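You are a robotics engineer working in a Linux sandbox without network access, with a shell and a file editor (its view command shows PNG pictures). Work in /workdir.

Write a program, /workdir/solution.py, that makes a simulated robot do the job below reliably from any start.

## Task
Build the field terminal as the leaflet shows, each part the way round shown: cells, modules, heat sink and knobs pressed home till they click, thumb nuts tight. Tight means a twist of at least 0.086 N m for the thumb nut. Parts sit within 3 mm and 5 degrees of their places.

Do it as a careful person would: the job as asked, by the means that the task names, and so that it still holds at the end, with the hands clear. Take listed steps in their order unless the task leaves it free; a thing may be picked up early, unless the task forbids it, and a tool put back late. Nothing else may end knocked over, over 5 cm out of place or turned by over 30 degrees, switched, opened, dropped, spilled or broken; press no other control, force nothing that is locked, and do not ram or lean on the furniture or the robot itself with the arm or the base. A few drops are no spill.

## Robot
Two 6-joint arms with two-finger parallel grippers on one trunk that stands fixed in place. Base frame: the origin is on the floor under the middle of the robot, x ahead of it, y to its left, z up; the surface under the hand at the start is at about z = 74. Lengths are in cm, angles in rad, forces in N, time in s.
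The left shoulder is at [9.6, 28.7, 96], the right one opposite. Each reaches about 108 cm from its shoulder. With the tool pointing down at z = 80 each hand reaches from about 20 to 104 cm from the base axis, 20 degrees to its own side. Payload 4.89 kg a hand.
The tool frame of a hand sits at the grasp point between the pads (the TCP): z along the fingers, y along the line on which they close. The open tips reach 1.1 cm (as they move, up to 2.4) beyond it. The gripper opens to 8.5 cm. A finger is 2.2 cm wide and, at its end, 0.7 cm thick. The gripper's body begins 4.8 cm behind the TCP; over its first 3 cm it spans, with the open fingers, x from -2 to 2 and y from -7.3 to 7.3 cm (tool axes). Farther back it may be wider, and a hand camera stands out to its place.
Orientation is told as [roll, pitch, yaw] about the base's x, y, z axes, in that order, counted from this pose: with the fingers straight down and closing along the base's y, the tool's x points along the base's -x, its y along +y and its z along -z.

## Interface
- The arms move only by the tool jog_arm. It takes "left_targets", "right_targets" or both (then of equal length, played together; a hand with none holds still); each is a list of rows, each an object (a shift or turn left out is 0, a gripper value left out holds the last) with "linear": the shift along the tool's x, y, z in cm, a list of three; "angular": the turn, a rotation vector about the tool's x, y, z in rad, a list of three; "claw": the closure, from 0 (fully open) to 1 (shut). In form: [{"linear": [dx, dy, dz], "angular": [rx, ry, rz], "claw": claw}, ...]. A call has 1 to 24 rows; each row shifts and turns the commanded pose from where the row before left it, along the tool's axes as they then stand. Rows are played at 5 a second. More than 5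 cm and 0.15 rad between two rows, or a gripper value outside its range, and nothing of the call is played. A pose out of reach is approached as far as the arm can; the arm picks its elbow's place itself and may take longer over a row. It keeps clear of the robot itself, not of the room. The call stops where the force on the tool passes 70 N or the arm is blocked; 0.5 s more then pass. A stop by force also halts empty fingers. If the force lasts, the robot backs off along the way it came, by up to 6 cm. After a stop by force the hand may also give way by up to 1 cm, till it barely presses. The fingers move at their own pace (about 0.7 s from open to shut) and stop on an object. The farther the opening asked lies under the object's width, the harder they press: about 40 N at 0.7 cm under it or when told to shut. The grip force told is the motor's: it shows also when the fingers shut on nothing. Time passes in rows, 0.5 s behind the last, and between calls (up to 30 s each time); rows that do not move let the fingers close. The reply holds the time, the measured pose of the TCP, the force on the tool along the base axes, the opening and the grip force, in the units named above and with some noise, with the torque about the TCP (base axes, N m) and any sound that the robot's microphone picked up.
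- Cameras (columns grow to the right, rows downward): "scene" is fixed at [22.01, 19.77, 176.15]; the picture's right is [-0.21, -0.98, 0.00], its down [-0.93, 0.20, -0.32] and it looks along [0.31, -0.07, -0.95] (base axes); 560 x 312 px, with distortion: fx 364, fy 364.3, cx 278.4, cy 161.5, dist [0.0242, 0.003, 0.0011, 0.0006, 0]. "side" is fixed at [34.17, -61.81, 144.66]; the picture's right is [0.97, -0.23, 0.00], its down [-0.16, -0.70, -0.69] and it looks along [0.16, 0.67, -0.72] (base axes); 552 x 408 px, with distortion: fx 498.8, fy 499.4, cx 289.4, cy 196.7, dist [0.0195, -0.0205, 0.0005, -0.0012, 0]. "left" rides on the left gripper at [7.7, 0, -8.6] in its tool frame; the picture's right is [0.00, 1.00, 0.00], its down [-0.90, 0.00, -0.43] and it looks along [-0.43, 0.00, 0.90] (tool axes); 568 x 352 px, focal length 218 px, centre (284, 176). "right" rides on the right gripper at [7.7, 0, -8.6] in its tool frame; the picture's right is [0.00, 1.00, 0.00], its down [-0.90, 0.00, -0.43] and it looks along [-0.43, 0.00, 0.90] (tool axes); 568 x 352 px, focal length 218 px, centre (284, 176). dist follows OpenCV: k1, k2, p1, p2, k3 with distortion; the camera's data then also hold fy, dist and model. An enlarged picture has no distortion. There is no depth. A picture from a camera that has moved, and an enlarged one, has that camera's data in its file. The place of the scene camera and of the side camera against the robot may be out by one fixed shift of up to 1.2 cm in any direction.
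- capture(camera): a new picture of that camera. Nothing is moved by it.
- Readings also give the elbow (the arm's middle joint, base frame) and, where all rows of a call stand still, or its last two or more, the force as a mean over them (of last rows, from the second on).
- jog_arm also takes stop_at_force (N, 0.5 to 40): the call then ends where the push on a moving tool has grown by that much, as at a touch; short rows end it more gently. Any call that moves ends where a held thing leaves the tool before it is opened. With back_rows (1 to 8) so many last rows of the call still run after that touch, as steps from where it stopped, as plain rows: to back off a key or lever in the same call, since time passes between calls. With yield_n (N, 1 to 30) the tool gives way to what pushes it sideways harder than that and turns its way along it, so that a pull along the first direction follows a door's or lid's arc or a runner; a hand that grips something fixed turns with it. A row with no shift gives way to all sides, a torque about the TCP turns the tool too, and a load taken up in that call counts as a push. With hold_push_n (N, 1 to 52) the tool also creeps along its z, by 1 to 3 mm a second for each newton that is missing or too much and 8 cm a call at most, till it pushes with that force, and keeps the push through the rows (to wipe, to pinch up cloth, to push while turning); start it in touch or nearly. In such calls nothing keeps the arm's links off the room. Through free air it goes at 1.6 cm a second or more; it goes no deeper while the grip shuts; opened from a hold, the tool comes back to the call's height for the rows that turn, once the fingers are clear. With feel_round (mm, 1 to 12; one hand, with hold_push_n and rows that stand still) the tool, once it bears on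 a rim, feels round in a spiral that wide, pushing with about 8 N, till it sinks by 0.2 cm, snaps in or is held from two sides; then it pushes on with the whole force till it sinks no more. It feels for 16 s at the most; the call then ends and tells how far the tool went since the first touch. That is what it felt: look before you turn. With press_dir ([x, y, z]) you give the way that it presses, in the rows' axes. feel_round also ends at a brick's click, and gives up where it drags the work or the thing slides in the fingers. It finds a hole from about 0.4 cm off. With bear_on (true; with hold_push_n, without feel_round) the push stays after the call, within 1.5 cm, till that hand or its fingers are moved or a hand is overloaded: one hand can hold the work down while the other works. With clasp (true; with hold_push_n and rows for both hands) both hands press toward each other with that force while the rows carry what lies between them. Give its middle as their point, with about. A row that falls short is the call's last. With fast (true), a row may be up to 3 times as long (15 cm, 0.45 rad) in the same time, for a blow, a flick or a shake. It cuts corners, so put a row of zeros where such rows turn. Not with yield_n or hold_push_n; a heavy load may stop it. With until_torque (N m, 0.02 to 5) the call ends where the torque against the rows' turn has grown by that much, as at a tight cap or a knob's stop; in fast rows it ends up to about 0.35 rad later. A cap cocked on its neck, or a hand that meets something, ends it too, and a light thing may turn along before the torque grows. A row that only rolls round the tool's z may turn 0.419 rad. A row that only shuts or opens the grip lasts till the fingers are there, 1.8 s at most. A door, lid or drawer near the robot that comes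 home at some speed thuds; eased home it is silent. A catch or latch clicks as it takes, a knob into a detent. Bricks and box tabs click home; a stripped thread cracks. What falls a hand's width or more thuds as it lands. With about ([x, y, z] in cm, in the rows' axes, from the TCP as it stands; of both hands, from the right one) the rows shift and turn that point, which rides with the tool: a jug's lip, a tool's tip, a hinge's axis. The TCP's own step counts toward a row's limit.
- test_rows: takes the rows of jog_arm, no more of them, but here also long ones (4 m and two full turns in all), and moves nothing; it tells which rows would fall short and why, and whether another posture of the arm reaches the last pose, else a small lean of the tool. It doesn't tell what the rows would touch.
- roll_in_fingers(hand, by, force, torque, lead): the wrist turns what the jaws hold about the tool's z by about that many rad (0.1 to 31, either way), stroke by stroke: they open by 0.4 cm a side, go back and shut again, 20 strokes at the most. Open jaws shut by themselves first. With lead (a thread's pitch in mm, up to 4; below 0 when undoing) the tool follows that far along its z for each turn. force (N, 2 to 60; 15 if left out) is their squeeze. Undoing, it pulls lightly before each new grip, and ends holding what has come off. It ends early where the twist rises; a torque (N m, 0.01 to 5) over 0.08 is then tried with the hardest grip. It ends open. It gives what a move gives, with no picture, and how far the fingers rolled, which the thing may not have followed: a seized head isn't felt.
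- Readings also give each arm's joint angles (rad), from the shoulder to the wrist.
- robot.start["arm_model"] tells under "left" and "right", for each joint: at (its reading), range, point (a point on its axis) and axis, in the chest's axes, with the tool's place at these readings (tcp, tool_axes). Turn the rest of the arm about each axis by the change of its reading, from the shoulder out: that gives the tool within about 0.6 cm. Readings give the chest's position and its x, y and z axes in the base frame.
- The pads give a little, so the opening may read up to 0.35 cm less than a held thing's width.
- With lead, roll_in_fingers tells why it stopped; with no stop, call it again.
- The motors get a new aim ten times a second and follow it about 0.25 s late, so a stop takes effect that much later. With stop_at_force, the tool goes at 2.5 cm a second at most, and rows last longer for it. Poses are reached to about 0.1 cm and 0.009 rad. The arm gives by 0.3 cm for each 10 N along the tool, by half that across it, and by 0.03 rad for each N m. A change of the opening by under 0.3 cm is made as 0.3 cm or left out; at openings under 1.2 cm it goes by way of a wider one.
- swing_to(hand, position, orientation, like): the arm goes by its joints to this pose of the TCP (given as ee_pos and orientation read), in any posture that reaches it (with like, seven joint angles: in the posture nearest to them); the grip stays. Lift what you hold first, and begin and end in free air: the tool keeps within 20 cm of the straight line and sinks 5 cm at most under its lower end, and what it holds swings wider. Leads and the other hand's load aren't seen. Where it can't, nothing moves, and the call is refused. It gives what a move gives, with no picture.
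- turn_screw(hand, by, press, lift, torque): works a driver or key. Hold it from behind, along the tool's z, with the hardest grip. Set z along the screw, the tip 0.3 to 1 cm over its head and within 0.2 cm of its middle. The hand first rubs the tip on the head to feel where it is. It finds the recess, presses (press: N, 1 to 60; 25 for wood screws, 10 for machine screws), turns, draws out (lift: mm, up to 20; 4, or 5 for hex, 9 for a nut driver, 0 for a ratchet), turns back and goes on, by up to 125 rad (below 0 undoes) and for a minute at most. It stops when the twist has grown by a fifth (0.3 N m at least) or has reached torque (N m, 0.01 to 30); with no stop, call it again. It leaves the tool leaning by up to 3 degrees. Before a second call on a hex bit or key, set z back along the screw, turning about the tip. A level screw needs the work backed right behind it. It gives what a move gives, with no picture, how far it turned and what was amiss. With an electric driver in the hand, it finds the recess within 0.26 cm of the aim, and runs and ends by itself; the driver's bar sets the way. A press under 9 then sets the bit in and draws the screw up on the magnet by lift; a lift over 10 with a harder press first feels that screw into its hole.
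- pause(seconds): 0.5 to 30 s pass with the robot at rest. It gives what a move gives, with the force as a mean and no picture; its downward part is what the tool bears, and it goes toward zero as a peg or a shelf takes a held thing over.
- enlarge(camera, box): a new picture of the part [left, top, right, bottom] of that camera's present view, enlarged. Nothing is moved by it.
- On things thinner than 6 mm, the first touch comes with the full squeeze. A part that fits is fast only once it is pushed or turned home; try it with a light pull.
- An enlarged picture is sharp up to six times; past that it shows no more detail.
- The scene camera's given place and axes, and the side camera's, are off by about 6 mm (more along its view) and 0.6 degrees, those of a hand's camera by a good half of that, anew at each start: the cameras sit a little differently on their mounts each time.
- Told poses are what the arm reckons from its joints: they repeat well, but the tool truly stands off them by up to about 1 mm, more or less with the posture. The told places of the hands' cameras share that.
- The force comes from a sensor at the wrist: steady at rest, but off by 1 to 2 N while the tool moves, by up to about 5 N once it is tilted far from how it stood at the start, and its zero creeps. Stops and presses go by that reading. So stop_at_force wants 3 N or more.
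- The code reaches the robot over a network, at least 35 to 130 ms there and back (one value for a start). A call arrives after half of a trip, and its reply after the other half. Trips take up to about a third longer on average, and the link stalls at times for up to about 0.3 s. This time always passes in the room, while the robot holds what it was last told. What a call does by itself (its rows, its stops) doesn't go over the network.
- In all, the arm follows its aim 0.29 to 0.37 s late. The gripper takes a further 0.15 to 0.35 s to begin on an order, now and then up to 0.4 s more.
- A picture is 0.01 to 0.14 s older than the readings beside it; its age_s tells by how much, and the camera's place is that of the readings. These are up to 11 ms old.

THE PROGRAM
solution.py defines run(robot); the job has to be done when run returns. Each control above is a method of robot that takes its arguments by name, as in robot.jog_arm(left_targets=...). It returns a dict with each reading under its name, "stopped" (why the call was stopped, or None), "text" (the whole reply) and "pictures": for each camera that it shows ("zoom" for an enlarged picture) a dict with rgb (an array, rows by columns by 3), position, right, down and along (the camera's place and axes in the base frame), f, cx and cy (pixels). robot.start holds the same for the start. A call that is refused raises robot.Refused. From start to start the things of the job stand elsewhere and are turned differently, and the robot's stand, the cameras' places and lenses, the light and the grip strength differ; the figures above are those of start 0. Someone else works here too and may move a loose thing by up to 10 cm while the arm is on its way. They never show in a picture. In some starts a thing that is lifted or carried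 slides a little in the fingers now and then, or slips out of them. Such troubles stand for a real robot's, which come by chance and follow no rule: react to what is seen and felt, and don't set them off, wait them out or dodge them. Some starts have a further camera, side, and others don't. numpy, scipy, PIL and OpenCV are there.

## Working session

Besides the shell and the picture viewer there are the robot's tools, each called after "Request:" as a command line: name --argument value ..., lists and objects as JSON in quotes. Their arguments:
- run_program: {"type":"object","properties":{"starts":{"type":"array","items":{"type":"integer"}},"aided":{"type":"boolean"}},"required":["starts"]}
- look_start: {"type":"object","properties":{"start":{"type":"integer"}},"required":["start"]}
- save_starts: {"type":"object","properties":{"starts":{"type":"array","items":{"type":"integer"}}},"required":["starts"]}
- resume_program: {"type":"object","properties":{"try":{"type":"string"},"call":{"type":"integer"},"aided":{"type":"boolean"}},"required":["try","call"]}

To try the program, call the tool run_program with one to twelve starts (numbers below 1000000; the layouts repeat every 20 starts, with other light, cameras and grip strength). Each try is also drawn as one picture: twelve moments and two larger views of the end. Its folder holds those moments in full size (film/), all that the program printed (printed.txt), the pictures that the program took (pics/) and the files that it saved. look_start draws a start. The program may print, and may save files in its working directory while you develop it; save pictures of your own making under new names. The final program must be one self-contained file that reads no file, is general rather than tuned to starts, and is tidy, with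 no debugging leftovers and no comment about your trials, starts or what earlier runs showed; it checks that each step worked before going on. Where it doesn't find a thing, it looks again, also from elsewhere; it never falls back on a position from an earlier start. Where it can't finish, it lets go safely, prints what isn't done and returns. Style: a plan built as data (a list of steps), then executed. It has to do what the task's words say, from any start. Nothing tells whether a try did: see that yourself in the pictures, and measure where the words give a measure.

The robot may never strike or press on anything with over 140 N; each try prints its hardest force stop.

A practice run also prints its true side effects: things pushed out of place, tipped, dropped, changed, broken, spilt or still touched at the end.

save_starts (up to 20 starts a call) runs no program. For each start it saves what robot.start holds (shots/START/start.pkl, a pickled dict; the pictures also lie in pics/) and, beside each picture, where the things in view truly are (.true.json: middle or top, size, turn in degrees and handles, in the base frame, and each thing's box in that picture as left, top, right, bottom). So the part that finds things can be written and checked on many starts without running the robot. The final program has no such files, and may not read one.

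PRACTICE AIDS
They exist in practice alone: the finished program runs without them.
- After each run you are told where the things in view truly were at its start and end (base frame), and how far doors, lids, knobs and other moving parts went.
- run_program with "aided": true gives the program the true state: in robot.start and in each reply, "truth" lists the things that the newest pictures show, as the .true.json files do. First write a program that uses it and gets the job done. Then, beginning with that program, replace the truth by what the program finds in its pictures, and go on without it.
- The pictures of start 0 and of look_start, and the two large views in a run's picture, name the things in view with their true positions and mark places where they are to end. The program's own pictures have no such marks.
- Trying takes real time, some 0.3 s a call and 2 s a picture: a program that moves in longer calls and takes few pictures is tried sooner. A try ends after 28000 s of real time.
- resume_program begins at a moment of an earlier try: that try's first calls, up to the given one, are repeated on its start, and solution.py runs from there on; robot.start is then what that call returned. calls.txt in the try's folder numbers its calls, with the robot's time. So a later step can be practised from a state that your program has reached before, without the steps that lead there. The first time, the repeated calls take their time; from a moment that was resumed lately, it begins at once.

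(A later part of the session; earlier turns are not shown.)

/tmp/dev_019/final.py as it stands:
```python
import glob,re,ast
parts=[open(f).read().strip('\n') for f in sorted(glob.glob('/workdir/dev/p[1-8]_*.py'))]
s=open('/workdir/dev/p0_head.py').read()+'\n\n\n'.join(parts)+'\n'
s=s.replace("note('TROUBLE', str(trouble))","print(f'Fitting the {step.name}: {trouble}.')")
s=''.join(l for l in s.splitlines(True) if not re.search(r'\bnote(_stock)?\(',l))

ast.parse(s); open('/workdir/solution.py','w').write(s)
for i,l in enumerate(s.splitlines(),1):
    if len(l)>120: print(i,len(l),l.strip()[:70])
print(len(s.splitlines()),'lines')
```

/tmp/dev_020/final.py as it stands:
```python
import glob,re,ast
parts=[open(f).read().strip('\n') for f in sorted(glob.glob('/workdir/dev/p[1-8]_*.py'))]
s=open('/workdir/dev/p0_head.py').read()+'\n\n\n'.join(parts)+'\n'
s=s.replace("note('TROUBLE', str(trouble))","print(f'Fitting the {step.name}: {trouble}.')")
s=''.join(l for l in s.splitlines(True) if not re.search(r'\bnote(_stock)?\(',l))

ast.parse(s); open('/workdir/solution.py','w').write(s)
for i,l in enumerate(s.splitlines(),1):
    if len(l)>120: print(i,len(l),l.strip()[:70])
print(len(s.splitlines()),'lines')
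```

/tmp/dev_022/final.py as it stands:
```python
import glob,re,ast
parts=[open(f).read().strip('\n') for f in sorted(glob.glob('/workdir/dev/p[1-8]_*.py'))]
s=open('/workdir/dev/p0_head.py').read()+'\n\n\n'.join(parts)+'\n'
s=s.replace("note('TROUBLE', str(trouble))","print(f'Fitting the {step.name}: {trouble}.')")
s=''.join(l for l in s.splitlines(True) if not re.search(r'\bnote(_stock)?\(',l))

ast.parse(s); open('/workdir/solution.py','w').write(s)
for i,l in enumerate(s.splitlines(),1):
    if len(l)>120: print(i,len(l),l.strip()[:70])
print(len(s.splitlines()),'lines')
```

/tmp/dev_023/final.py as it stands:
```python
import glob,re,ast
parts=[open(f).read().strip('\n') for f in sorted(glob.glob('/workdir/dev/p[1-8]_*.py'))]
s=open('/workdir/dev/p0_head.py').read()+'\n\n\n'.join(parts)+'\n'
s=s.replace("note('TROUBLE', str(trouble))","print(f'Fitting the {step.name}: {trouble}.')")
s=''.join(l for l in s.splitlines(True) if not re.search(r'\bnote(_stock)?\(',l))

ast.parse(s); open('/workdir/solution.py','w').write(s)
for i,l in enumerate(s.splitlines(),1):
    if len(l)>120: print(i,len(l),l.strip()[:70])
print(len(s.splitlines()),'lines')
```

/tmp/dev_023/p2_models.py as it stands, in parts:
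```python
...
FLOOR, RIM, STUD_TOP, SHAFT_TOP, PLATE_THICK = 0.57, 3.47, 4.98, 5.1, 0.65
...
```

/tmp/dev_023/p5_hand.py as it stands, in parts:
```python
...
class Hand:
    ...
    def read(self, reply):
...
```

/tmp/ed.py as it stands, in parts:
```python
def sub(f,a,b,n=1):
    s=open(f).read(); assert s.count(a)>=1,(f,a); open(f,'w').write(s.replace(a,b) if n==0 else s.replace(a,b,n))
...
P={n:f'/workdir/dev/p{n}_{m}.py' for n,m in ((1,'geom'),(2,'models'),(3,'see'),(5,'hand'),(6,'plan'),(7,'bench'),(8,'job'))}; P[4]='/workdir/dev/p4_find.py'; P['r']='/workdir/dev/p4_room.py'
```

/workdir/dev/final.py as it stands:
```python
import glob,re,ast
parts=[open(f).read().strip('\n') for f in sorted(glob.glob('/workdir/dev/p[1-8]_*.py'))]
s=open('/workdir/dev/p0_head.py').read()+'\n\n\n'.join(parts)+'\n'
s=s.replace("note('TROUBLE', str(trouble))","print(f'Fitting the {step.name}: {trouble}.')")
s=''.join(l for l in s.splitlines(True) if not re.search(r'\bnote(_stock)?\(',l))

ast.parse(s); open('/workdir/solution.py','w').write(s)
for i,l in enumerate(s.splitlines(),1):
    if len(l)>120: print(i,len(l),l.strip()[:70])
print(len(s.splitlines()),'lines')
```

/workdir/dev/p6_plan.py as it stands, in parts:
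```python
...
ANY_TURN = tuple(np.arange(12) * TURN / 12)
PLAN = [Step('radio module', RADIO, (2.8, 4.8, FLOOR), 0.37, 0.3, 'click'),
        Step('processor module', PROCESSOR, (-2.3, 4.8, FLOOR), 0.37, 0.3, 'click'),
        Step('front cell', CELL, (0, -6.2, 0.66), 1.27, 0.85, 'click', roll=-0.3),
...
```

```bash
cd /workdir && cat > /tmp/e25.py <<'E'
exec(open('/tmp/ed.py').read())
sub(P[6],"(2.8, 4.8, FLOOR), 0.37, 0.3, 'click'","(2.8, 4.8, FLOOR), 0.42, 0.4, 'click'")
sub(P[6],"(-2.3, 4.8, FLOOR), 0.37, 0.3, 'click'","(-2.3, 4.8, FLOOR), 0.42, 0.4, 'click'")
E
python3 /tmp/e25.py; cat dev/p1_geom.py dev/p4_room.py; sed -n 1,40p dev/p2_models.py; sed -n 62,123p dev/p2_models.py
```

```text
from collections import Counter
from dataclasses import dataclass, replace
from itertools import chain, product

import cv2
import numpy as np
from scipy import ndimage
from scipy.spatial import cKDTree
from scipy.spatial.transform import Rotation

# ----------------------------------------------------------------------------
# Poses: 4 x 4 matrices, lengths in cm
# ----------------------------------------------------------------------------

TABLE, TURN = 74.0, 2 * np.pi
BENCH = np.array([170.0, 170.0, 163.0])
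DOWN = np.diag([-1.0, 1.0, -1.0, 1.0])


def shift(x=0.0, y=0.0, z=0.0):
    pose = np.eye(4)
    pose[:3, 3] = x, y, z
    return pose


def turn(x=0.0, y=0.0, z=0.0):
    pose = np.eye(4)
    pose[:3, :3] = cv2.Rodrigues(np.array([x, y, z], float))[0]
    return pose


def twist(six):
    return shift(*six[:3]) @ turn(*six[3:])


def inv(pose):
    out = np.eye(4)
    out[:3, :3] = pose[:3, :3].T
    out[:3, 3] = -pose[:3, :3].T @ pose[:3, 3]
    return out


def apply(pose, points):
    return np.asarray(points, float) @ pose[:3, :3].T + pose[:3, 3]


def rotvec(pose):
    return Rotation.from_matrix(pose[:3, :3]).as_rotvec()


def heading(pose):
    return np.arctan2(pose[1, 0], pose[0, 0])


def wrap(angle, period=2 * np.pi):
    return (angle + period / 2) % period - period / 2


def tilt(pose):
    return np.arccos(np.clip(pose[2, 2], -1, 1))


def distance(a, b):
    return np.linalg.norm((a - b)[:3, 3])


def on_table(x, y, yaw, lift=0.0):
    return shift(x, y, TABLE + lift) @ turn(z=yaw)


def raised(pose, by):
    return shift(z=by) @ pose


def unit(v):
    return v / np.maximum(np.linalg.norm(v, axis=-1, keepdims=True), 1e-9)


# ----------------------------------------------------------------------------
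# Shapes: every thing is a list of coloured convex prisms
# ----------------------------------------------------------------------------

class Prism:
    """A convex solid between two polygons. A shiny one has no steady brightness; one without a
    colour only hides what lies behind it. `traced` and `foot` tell which edges are looked for."""

    def __init__(self, lower, upper, colour=None, shiny=False, traced=True, foot=False):
        n = len(lower)
        self.corners = np.vstack([lower, upper])
        self.colour = np.array(colour if colour is not None else (np.nan,) * 3, float)
        self.shiny, self.traced, self.foot = shiny, traced and colour is not None, foot
        self.middle, self.caps = self.corners.mean(0), np.array([lower.mean(0), upper.mean(0)])
        self.radius = np.linalg.norm(self.corners - self.middle, axis=1).max()
        i = np.arange(n)
        j = (i + 1) % n
        cap = np.cross(lower[1] - lower[0], lower[2] - lower[1])
        normals = unit(np.vstack([np.cross(lower[j] - lower, upper - lower), cap, cap]))
        anchors = np.vstack([lower, lower[0], upper[0]])
        self.normals = normals * np.sign(((anchors - self.middle) * normals).sum(1))[:, None]
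        self.offsets = (self.normals * anchors).sum(1)
        self.edges = np.vstack([np.c_[i, j, i, i * 0 + n], np.c_[i + n, j + n, i, i * 0 + n + 1],
                                np.c_[j, j + n, i, j]])
        self.level = np.repeat([0, 1, 2], n)

    def moved(self, pose):
        n = len(self.corners) // 2
        corners = apply(pose, self.corners)
        colour = None if np.isnan(self.colour[0]) else self.colour
        return Prism(corners[:n], corners[n:], colour, self.shiny, self.traced, self.foot)


def prism(outline, z0, z1, colour=None, top=None, **more):
    top = outline if top is None else top
    return Prism(np.c_[outline, np.full(len(outline), z0)], np.c_[top, np.full(len(top), z1)], colour, **more)


def rectangle(x, y, w, d, bevel=0.0):
    w, d = w / 2, d / 2
    if not bevel:
        return np.array([(w, -d), (w, d), (-w, d), (-w, -d)]) + (x, y)
    half = [(w, bevel - d), (w, d - bevel), (w - bevel, d), (bevel - w, d)]
    return np.vstack([half, -np.array(half)]) + (x, y)


def circle(x, y, diameter, n=32):
    angles = np.arange(n) * 2 * np.pi / n
    radius = diameter / (1 + np.cos(np.pi / n))
    return np.c_[x + radius * np.cos(angles), y + radius * np.sin(angles)]


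def box(x, y, w, d, z0, z1, colour=None, **more):
    return prism(rectangle(x, y, w, d), z0, z1, colour, **more)


def disc(x, y, diameter, z0, z1, colour=None, top=None, n=32, **more):
    return prism(circle(x, y, diameter, n), z0, z1, colour, circle(x, y, top or diameter, n), **more)


def wall(outer, inner, z0, z1, colour, **more):
    n = len(outer)
    return [prism(np.array([outer[i], outer[(i + 1) % n], inner[(i + 1) % n], inner[i]]), z0, z1, colour, **more)
            for i in range(n)]


def frame(x, y, w, d, thick, z0, z1, colour, **more):
    return wall(rectangle(x, y, w, d), rectangle(x, y, w - 2 * thick, d - 2 * thick), z0, z1, colour, **more)


def cast(scene, origin, rays):
    """First hits of unit rays in a scene of (prisms, pose): distance, colour, shininess and owner."""
    n = len(rays)
    far, colour = np.full(n, np.inf), np.tile(BENCH, (n, 1))
    shiny, owner = np.zeros(n, bool), np.full(n, -1)
    for index, (solids, pose) in enumerate(scene):
        eye, local = apply(inv(pose), origin), rays @ pose[:3, :3]
        for solid in solids:
            to = solid.middle - eye
            near = np.flatnonzero(to @ to - (local @ to) ** 2 < solid.radius ** 2)
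            if not len(near):
                continue
            slope = local[near] @ solid.normals.T
            t = (solid.offsets - solid.normals @ eye) / np.where(np.abs(slope) < 1e-9, 1e-9, slope)
            entries = np.where(slope <= -1e-9, t, 0.0)
            enter = entries.max(1)
            leave = np.where(slope > -1e-9, t, np.inf).min(1)
            hit = (enter < leave) & (enter < far[near])
            near = near[hit]
            light = 0.65 + 0.35 * np.maximum(solid.normals[entries[hit].argmax(1)] @ pose[2, :3], 0)
            colour[near] = light[:, None] * solid.colour
            far[near], shiny[near], owner[near] = enter[hit], solid.shiny, index
    return far, colour, shiny, owner


class Solids:
    """Tells about how far points lie from the nearest of some prisms; inside one the gap is negative."""

    def __init__(self, solids):
        self.normals, self.offsets = np.vstack([s.normals for s in solids]), np.concatenate([s.offsets for s in solids])
        self.firsts = np.cumsum([0] + [len(s.offsets) for s in solids[:-1]])

    def gap(self, points):
        return np.maximum.reduceat(points @ self.normals.T - self.offsets, self.firsts, axis=-1).min(-1)


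def outline_points(solids, eye, spacing):
    """Points along the outlines of the solids as seen from the eye, with the direction
    of each edge and the direction across it that leads off the solid."""
    starts, ends, middles = [], [], []
    for solid in solids:
        if solid.traced:
            front = solid.normals @ eye > solid.offsets
            outline = front[solid.edges[:, 2]] != front[solid.edges[:, 3]]
            crease = ~outline & np.r_[front[-2:], False][solid.level]
            chosen = (crease | outline) & (solid.foot | (solid.level > 0))
            edges = solid.edges[chosen]
            starts.append(solid.corners[edges[:, 0]])
            ends.append(solid.corners[edges[:, 1]])
            middles.append(np.where(crease[chosen, None], solid.caps[solid.level[chosen] % 2], solid.middle))
    starts, ends, middles = np.vstack(starts), np.vstack(ends), np.vstack(middles)
    lengths = np.linalg.norm(ends - starts, axis=1)
    counts = np.where(lengths > 0.06, np.maximum(np.round(lengths / spacing), 1), 0).astype(int)
    which = np.repeat(np.arange(len(counts)), counts)
    share = (np.arange(len(which)) - (np.cumsum(counts) - counts)[which] + 0.5) / counts[which]
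    points = starts[which] + (ends - starts)[which] * share[:, None]
    along = unit((ends - starts)[which])
    across = unit(np.cross(along, points - eye))
    across *= np.sign((across * (points - middles[which])).sum(1))[:, None]
    return points, along, across
# ----------------------------------------------------------------------------
# What stands on the bench: heights from pictures taken at different places
# ----------------------------------------------------------------------------

def tall_points(views):
    """Points well above the bench on whose height the views agree."""
    heights = np.arange(TABLE, TABLE + 26, 0.4)
    patch = 1.6 * np.stack(np.meshgrid(np.arange(-2, 3), np.arange(-2, 3)), -1).reshape(-1, 2)
    greys = [np.log(cv2.GaussianBlur(view.rgb.astype(np.float32), (0, 0), 1.0).mean(2) + 20) for view in views]

    def pattern(grey, pixels):
        values = lookup(grey, pixels)[..., 0]
        values = values - values.mean(-1, keepdims=True)
        return values / np.sqrt((values ** 2).sum(-1, keepdims=True) + 0.002)

    found = []
    for view, grey in zip(views, greys):
        slope = np.hypot(*np.gradient(grey))
        rows, columns = np.nonzero((slope > 0.012) & (slope == cv2.dilate(slope, np.ones((7, 7), np.uint8))))
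        pixels = np.c_[columns, rows][view.inside(np.c_[columns, rows], 4)]
        pixels = pixels[view.shown(pixels)]
        if not len(pixels):
            continue
        own = pattern(grey, pixels[:, None] + patch)
        rays = view.rays((pixels[:, None] + patch).reshape(-1, 2)).reshape(len(pixels), 1, -1, 3)
        steps = rays / np.minimum(rays[..., 2:], -1e-3) * (heights - view.pose[2, 3])[:, None, None]
        points = (view.pose[:3, 3] + steps).astype(np.float32)
        middles = points[:, :, len(patch) // 2]
        total, count = np.zeros(middles.shape[:2]), np.zeros(middles.shape[:2])
        for other, other_grey in zip(views, greys):
            if other is not view:
                seen = other.shown(other.project(middles))
                if seen.any():
                    match = (pattern(other_grey, other.project(points[seen])) * own[np.nonzero(seen)[0]]).sum(-1)
                    total[seen] += np.maximum(match, 0)
                    count += seen
        score = total / 2
        best = score.argmax(1)
        rival = np.where(np.abs(heights - heights[best, None]) > 2.5, score, 0).max(1)
        judged = count[:, 0] > 0
        sure = judged & (score.max(1) > 0.8) & (score.max(1) > rival + 0.1) & (heights[best] > TABLE + 2.5)
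        found.append(middles[sure, best[sure]])
    found = np.vstack(found) if found else np.zeros((0, 3))
    return found[cKDTree(found).query_ball_point(found, 2.0, return_length=True) >= 4]


def leaflet_points(points):
    """The whole of the leaflets on which some of these points lie. They lean back, so their tops go unseen."""
    uphill = np.array([0.5, 0.0, 0.866])
    feet = points - uphill * (points[:, 2:] - TABLE) / uphill[2]
    squeezed = feet[:, :2] / (0.8, 5.0)
    heights = [points[near, 2] for near in cKDTree(squeezed).query_ball_point(squeezed, 1.0)]
    on_board = np.array([len(z) >= 20 and len(np.unique(z // 0.8)) >= 7 and np.ptp(np.percentile(z, (25, 75))) > 2
                         for z in heights], bool)
    steps = [length * uphill + (0, side, 0) for length in np.arange(0, 33, 0.5) for side in (-0.5, 0.5)]
    return (feet[on_board, None] + np.array(steps)).reshape(-1, 3)


def hand_balls(opening):
    """The gripper, its camera and the wrist as balls (x, y, z, radius) in the tool frame."""
    tip, y = tip_reach(opening), opening / 2
    elbow = -6.2 - 0.3 * opening
    finger = [(x, y + 0.35, tip - 0.35, 0.35) for x in (-0.8, 0, 0.8)]
    finger += [(x, y + 0.63, tip - height, 0.63) for x in (-0.5, 0.5) for height in (1.15, 2.1)]
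    finger += [(0, y + 0.9, tip - 3.1, 1.15), (0, y + 1.9, tip - 4.8, 1.4), (0, y / 2 + 1, -5, 2.0),
               (0, y / 2 + 4.2, (tip - 5 + elbow) / 2, 1.0), (0, 5.6 + 0.1 * y, elbow, 1.1)]
    body = [(0, 0, -9, 3.4), (0, 0, -13, 3.9), (7.7, 0, -10.5, 2.4), (4.5, 0, -12, 2.2), (-3.8, 0, -10.7, 2.1),
            (0, 0, -18, 4.3), (0, 0, -25, 5.5)]
    return np.array(finger + [(x, -y, z, r) for x, y, z, r in finger] + body)


class Skyline:
    """How far a point is from the columns under the tall points."""
    CORNER, CELL, COUNT = np.array([10.0, -80.0, TABLE]), 0.7, (160, 230, 56)

    def __init__(self, points):
        tops = np.full(self.COUNT[:2], -1)
        cells = np.round((points - self.CORNER) / self.CELL).astype(int)
        cells = cells[((cells >= 0) & (cells < self.COUNT)).all(1)]
        np.maximum.at(tops, (cells[:, 0], cells[:, 1]), cells[:, 2])
        tops = ndimage.grey_closing(tops, size=7)
        tops[0, 0] = 0
        free = np.arange(self.COUNT[2]) > tops[..., None]
        self.gaps = self.CELL * ndimage.distance_transform_edt(free).astype(np.float32)

    def gap(self, points):
        cells = np.moveaxis((points - self.CORNER) / self.CELL, -1, 0)
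        return ndimage.map_coordinates(self.gaps, cells, order=1, mode='nearest')


def box_gap(points, pose, bounds):
    local = apply(inv(pose), points)
    return np.linalg.norm(np.maximum(np.maximum(bounds.min(0) - local, local - bounds.max(0)), 0), axis=-1)
GREEN, LEAF, BOARD, CREAM = (45, 80, 45), (60, 100, 58), (35, 42, 38), (185, 175, 155)
BLACK, SLATE, STEEL, WHITE = (42, 42, 43), (100, 104, 112), (160, 160, 160), (220, 215, 205)
YELLOW, BLUE, NAVY, ORANGE = (200, 165, 40), (65, 120, 195), (38, 70, 125), (225, 120, 40)
BRASS, COPPER, RED, CRIMSON = (190, 135, 45), (175, 110, 45), (175, 40, 38), (125, 28, 30)
CORNERS = [(1, 1), (-1, -1), (-1, 1), (1, -1)]

# The case's own frame: x to the right and y to the back as the leaflet shows it, z up from the bench.
FLOOR, RIM, STUD_TOP, SHAFT_TOP, PLATE_THICK = 0.57, 3.47, 4.98, 5.1, 0.65
STUDS = [(5.45 * a, 7.75 * b) for a, b in CORNERS]
SHAFTS = [(4.1, 0.0), (-4.1, 0.0)]


def pin(x, y, diameter, z0, z1):
    return [disc(x, y, diameter, z0, z1 - 0.15, STEEL, n=16, shiny=True),
            disc(x, y, diameter, z1 - 0.15, z1, STEEL, top=diameter - 0.2, n=16, shiny=True)]


def case_shape():
    solids = wall(rectangle(0, 0, 13.06, 17.46, 0.46), rectangle(0, 0, 12.56, 16.96, 0.31), 0.1, RIM, GREEN)
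    solids += [box(0, 0, 12.4, 16.8, 0, FLOOR, BOARD, traced=False)]
    solids += frame(-2.3, 4.8, 3.48, 2.48, 0.2, FLOOR, 0.94, CREAM)
    solids += frame(2.8, 4.8, 1.88, 2.48, 0.2, FLOOR, 0.94, CREAM)
    solids += [box(-4.65, 4.8, 0.31, 2.6, FLOOR, 0.59, WHITE), box(2.8, 6.7, 1.81, 0.31, FLOOR, 0.59, YELLOW)]
    solids += wall(circle(0, 0.3, 3.09, 24), circle(0, 0.3, 2.7, 24), FLOOR, 1.07, SLATE)
    for y in (-3.1, -6.2):
        solids += [box(0, y, 6.72, 0.8, FLOOR, 0.66, CREAM)]
        solids += [box(3.5, y, 0.27, 2, FLOOR, 1.93, RED), box(-3.5, y, 0.27, 2, FLOOR, 1.93, BLACK)]
        solids += [box(2.4 * a, y + 1.105 * b, 0.78, 0.29, FLOOR, 1.62, CREAM) for a, b in CORNERS]
    for y in (4.1, -4.1):
        for a, b in CORNERS:
            solids += [box(5.355 * a, y + 2.655 * b, 0.79, 0.79, FLOOR, 2.65, SLATE),
                       box(5.605 * a, y + 2.655 * b, 0.29, 0.79, 2.65, 3.15, SLATE),
                       box(5.355 * a, y + 2.905 * b, 0.79, 0.29, 2.65, 3.15, SLATE)]
    for x, y in STUDS:
        solids += [disc(x, y, 0.85, FLOOR, RIM, (120, 80, 25), n=6, traced=False)] + pin(x, y, 0.5, RIM, STUD_TOP)
    for x, y in SHAFTS:
        solids += [box(x, y, 1.17, 1.17, FLOOR, 1.34, STEEL, shiny=True)] + pin(x, y, 0.6, 1.34, SHAFT_TOP)
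    return solids


def cell_shape():
    solids = [disc(0, 0, 1.46, -3.275, -3.255, STEEL, shiny=True, foot=True),
              disc(0, 0, 1.6, -3.255, -3.17, BLUE, top=1.8, foot=True), disc(0, 0, 1.8, -3.17, 2.105, BLUE),
              disc(0, 0, 1.8, 2.105, 3.07, RED), disc(0, 0, 1.8, 3.07, 3.155, RED, top=1.6),
              disc(0, 0, 0.79, 3.155, 3.275, STEEL, shiny=True)]
    return [solid.moved(shift(z=0.91) @ turn(y=np.pi / 2)) for solid in solids]


def display_shape():
    return [box(0, 0, 10.8, 5.4, 0, 0.79, STEEL, shiny=True, traced=False), box(0, 0, 10.31, 4.9, 0.79, 0.8, BLACK)]


def keyboard_shape():
    keys = [box(x, y, 0.79, 0.85, 0.8, 1.08, WHITE) for x in np.arange(-4.5, 5) for y in (-0.55, 0.55, 1.65)]
    keys += [box(x, -1.65, 1.78, 0.85, 0.8, 1.08, WHITE) for x in (-4, 4)]
    return [box(0, 0, 10.8, 5.4, 0, 0.8, (55, 55, 56), foot=True), box(0, -1.65, 5.77, 0.85, 0.8, 1.08, ORANGE)] + keys


def plate_shape():
    top = PLATE_THICK

    def strip(x0, x1, y0, y1):
        return box((x0 + x1) / 2, (y0 + y1) / 2, x1 - x0, y1 - y0, 0, top, LEAF, foot=True)

    def end(y, side):
        outline = [(6.53, y), (6.53, 8.27), (6.07, 8.73), (-6.07, 8.73), (-6.53, 8.27), (-6.53, y)]
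        return prism(side * np.array(outline), 0, top, LEAF, foot=True)

    solids = [end(6.3, 1), end(6.47, -1), strip(-6.53, 6.53, -1.73, 1.9)]
    solids += [strip(4.9, 6.53, 1.9, 6.3), strip(-6.53, -4.9, 1.9, 6.3)]
    solids += [strip(5.07, 6.53, -6.47, -1.73), strip(-6.53, -5.07, -6.47, -1.73)]
    solids += [disc(x, y, 0.6, top, top + 0.005, (20, 25, 20), n=16) for x, y in STUDS]
    solids += [disc(x, y, 0.82, top, top + 0.005, (20, 25, 20), n=16) for x, y in SHAFTS]
    solids += [box(0.4 * i, 0.1, 0.16, 1.8, top, top + 0.005, (40, 45, 40)) for i in range(-3, 4)]
    return solids + [box(0, -8.13, 5.8, 0.52, top, top + 0.01, ORANGE)]


def nut_shape():
    return [disc(0, 0, 1.15, 0, 0.22, BRASS, foot=True), disc(0, 0, 1.56, 0.22, 1.07, BRASS, foot=True),
            disc(0, 0, 0.57, -0.005, 1.075, (60, 40, 15), n=16, foot=True)]


def knob_shape():
    return [disc(0, 0, 0.65, -0.005, 0.1, (10, 10, 10), n=16, foot=True), disc(0, 0, 1.77, 0, 1.3, BLACK, foot=True),
            disc(0, 0, 1.77, 1.3, 1.39, BLACK, top=1.6)]


def tip_reach(opening):
    """How far the fingertips stand beyond the TCP."""
    return 2.4 - 5.715 + np.sqrt(5.715 ** 2 - (opening / 2 - 0.55) ** 2)


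def gripper_shape(opening):
    tip, y = tip_reach(opening), opening / 2
    solids = [box(0, 0, 4.4, 5.4, -16, -5.1)]
    for side in (-1, 1):
        solids += [box(0, side * (y + 0.38), 2.4, 0.86, tip - 3.9, tip + 0.1),
                   box(0, side * (y + 1.1), 1.9, 0.8, tip - 4.2, tip - 0.5),
                   box(0, side * (y + 1.7), 3.2, 3.7, tip - 6.2, tip - 3.7),
                   prism(rectangle(0, side * 3.9, 4.2, 7.2), -8.5, tip - 5,
                         top=rectangle(0, side * (y + 1.7), 3.6, 3.7))]
    return solids
```

```bash
cd /workdir && python3 dev/final.py && cp solution.py /tmp/clean_025.py && cp -r dev /tmp/dev_025 && grep -nE "note|pickle|open\(|truth|traceback|imwrite|print\(" solution.py; python3 - <<'E'
import ast,re
s=open('/workdir/solution.py').read(); t=ast.parse(s)
names=[n.name for n in ast.walk(t) if isinstance(n,(ast.FunctionDef,ast.ClassDef))]
names+=[x.id for n in t.body if isinstance(n,ast.Assign) for y in n.targets for x in ast.walk(y) if isinstance(x,ast.Name)]
print('used once:',[n for n in set(names) if len(re.findall(r'\b'+n+r'\b',s))<2])
for f in ast.walk(t):
    if isinstance(f,ast.FunctionDef):
        st={x.id for x in ast.walk(f) if isinstance(x,ast.Name) and isinstance(x.ctx,ast.Store)}|{a.arg for a in f.args.args}
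        ld={x.id for x in ast.walk(f) if isinstance(x,ast.Name) and isinstance(x.ctx,ast.Load)}
        if st-ld-{'_','self'}: print(f.name,st-ld-{'_','self'})
E
```

```text
1955 lines
1723:        """Puts down whatever is held, or notes where it was lost, and takes the hand up."""
1933:                print(f'Fitting the {step.name}: {trouble}.')
1942:                print(f'While clearing the hands: {trouble}.')
1952:        print(f'Stopped: {reason}.')
1955:    print('Not done: ' + ', '.join(left_over) if left_over else 'The terminal is built.')
used once: ['run']
lay {'step'}
```

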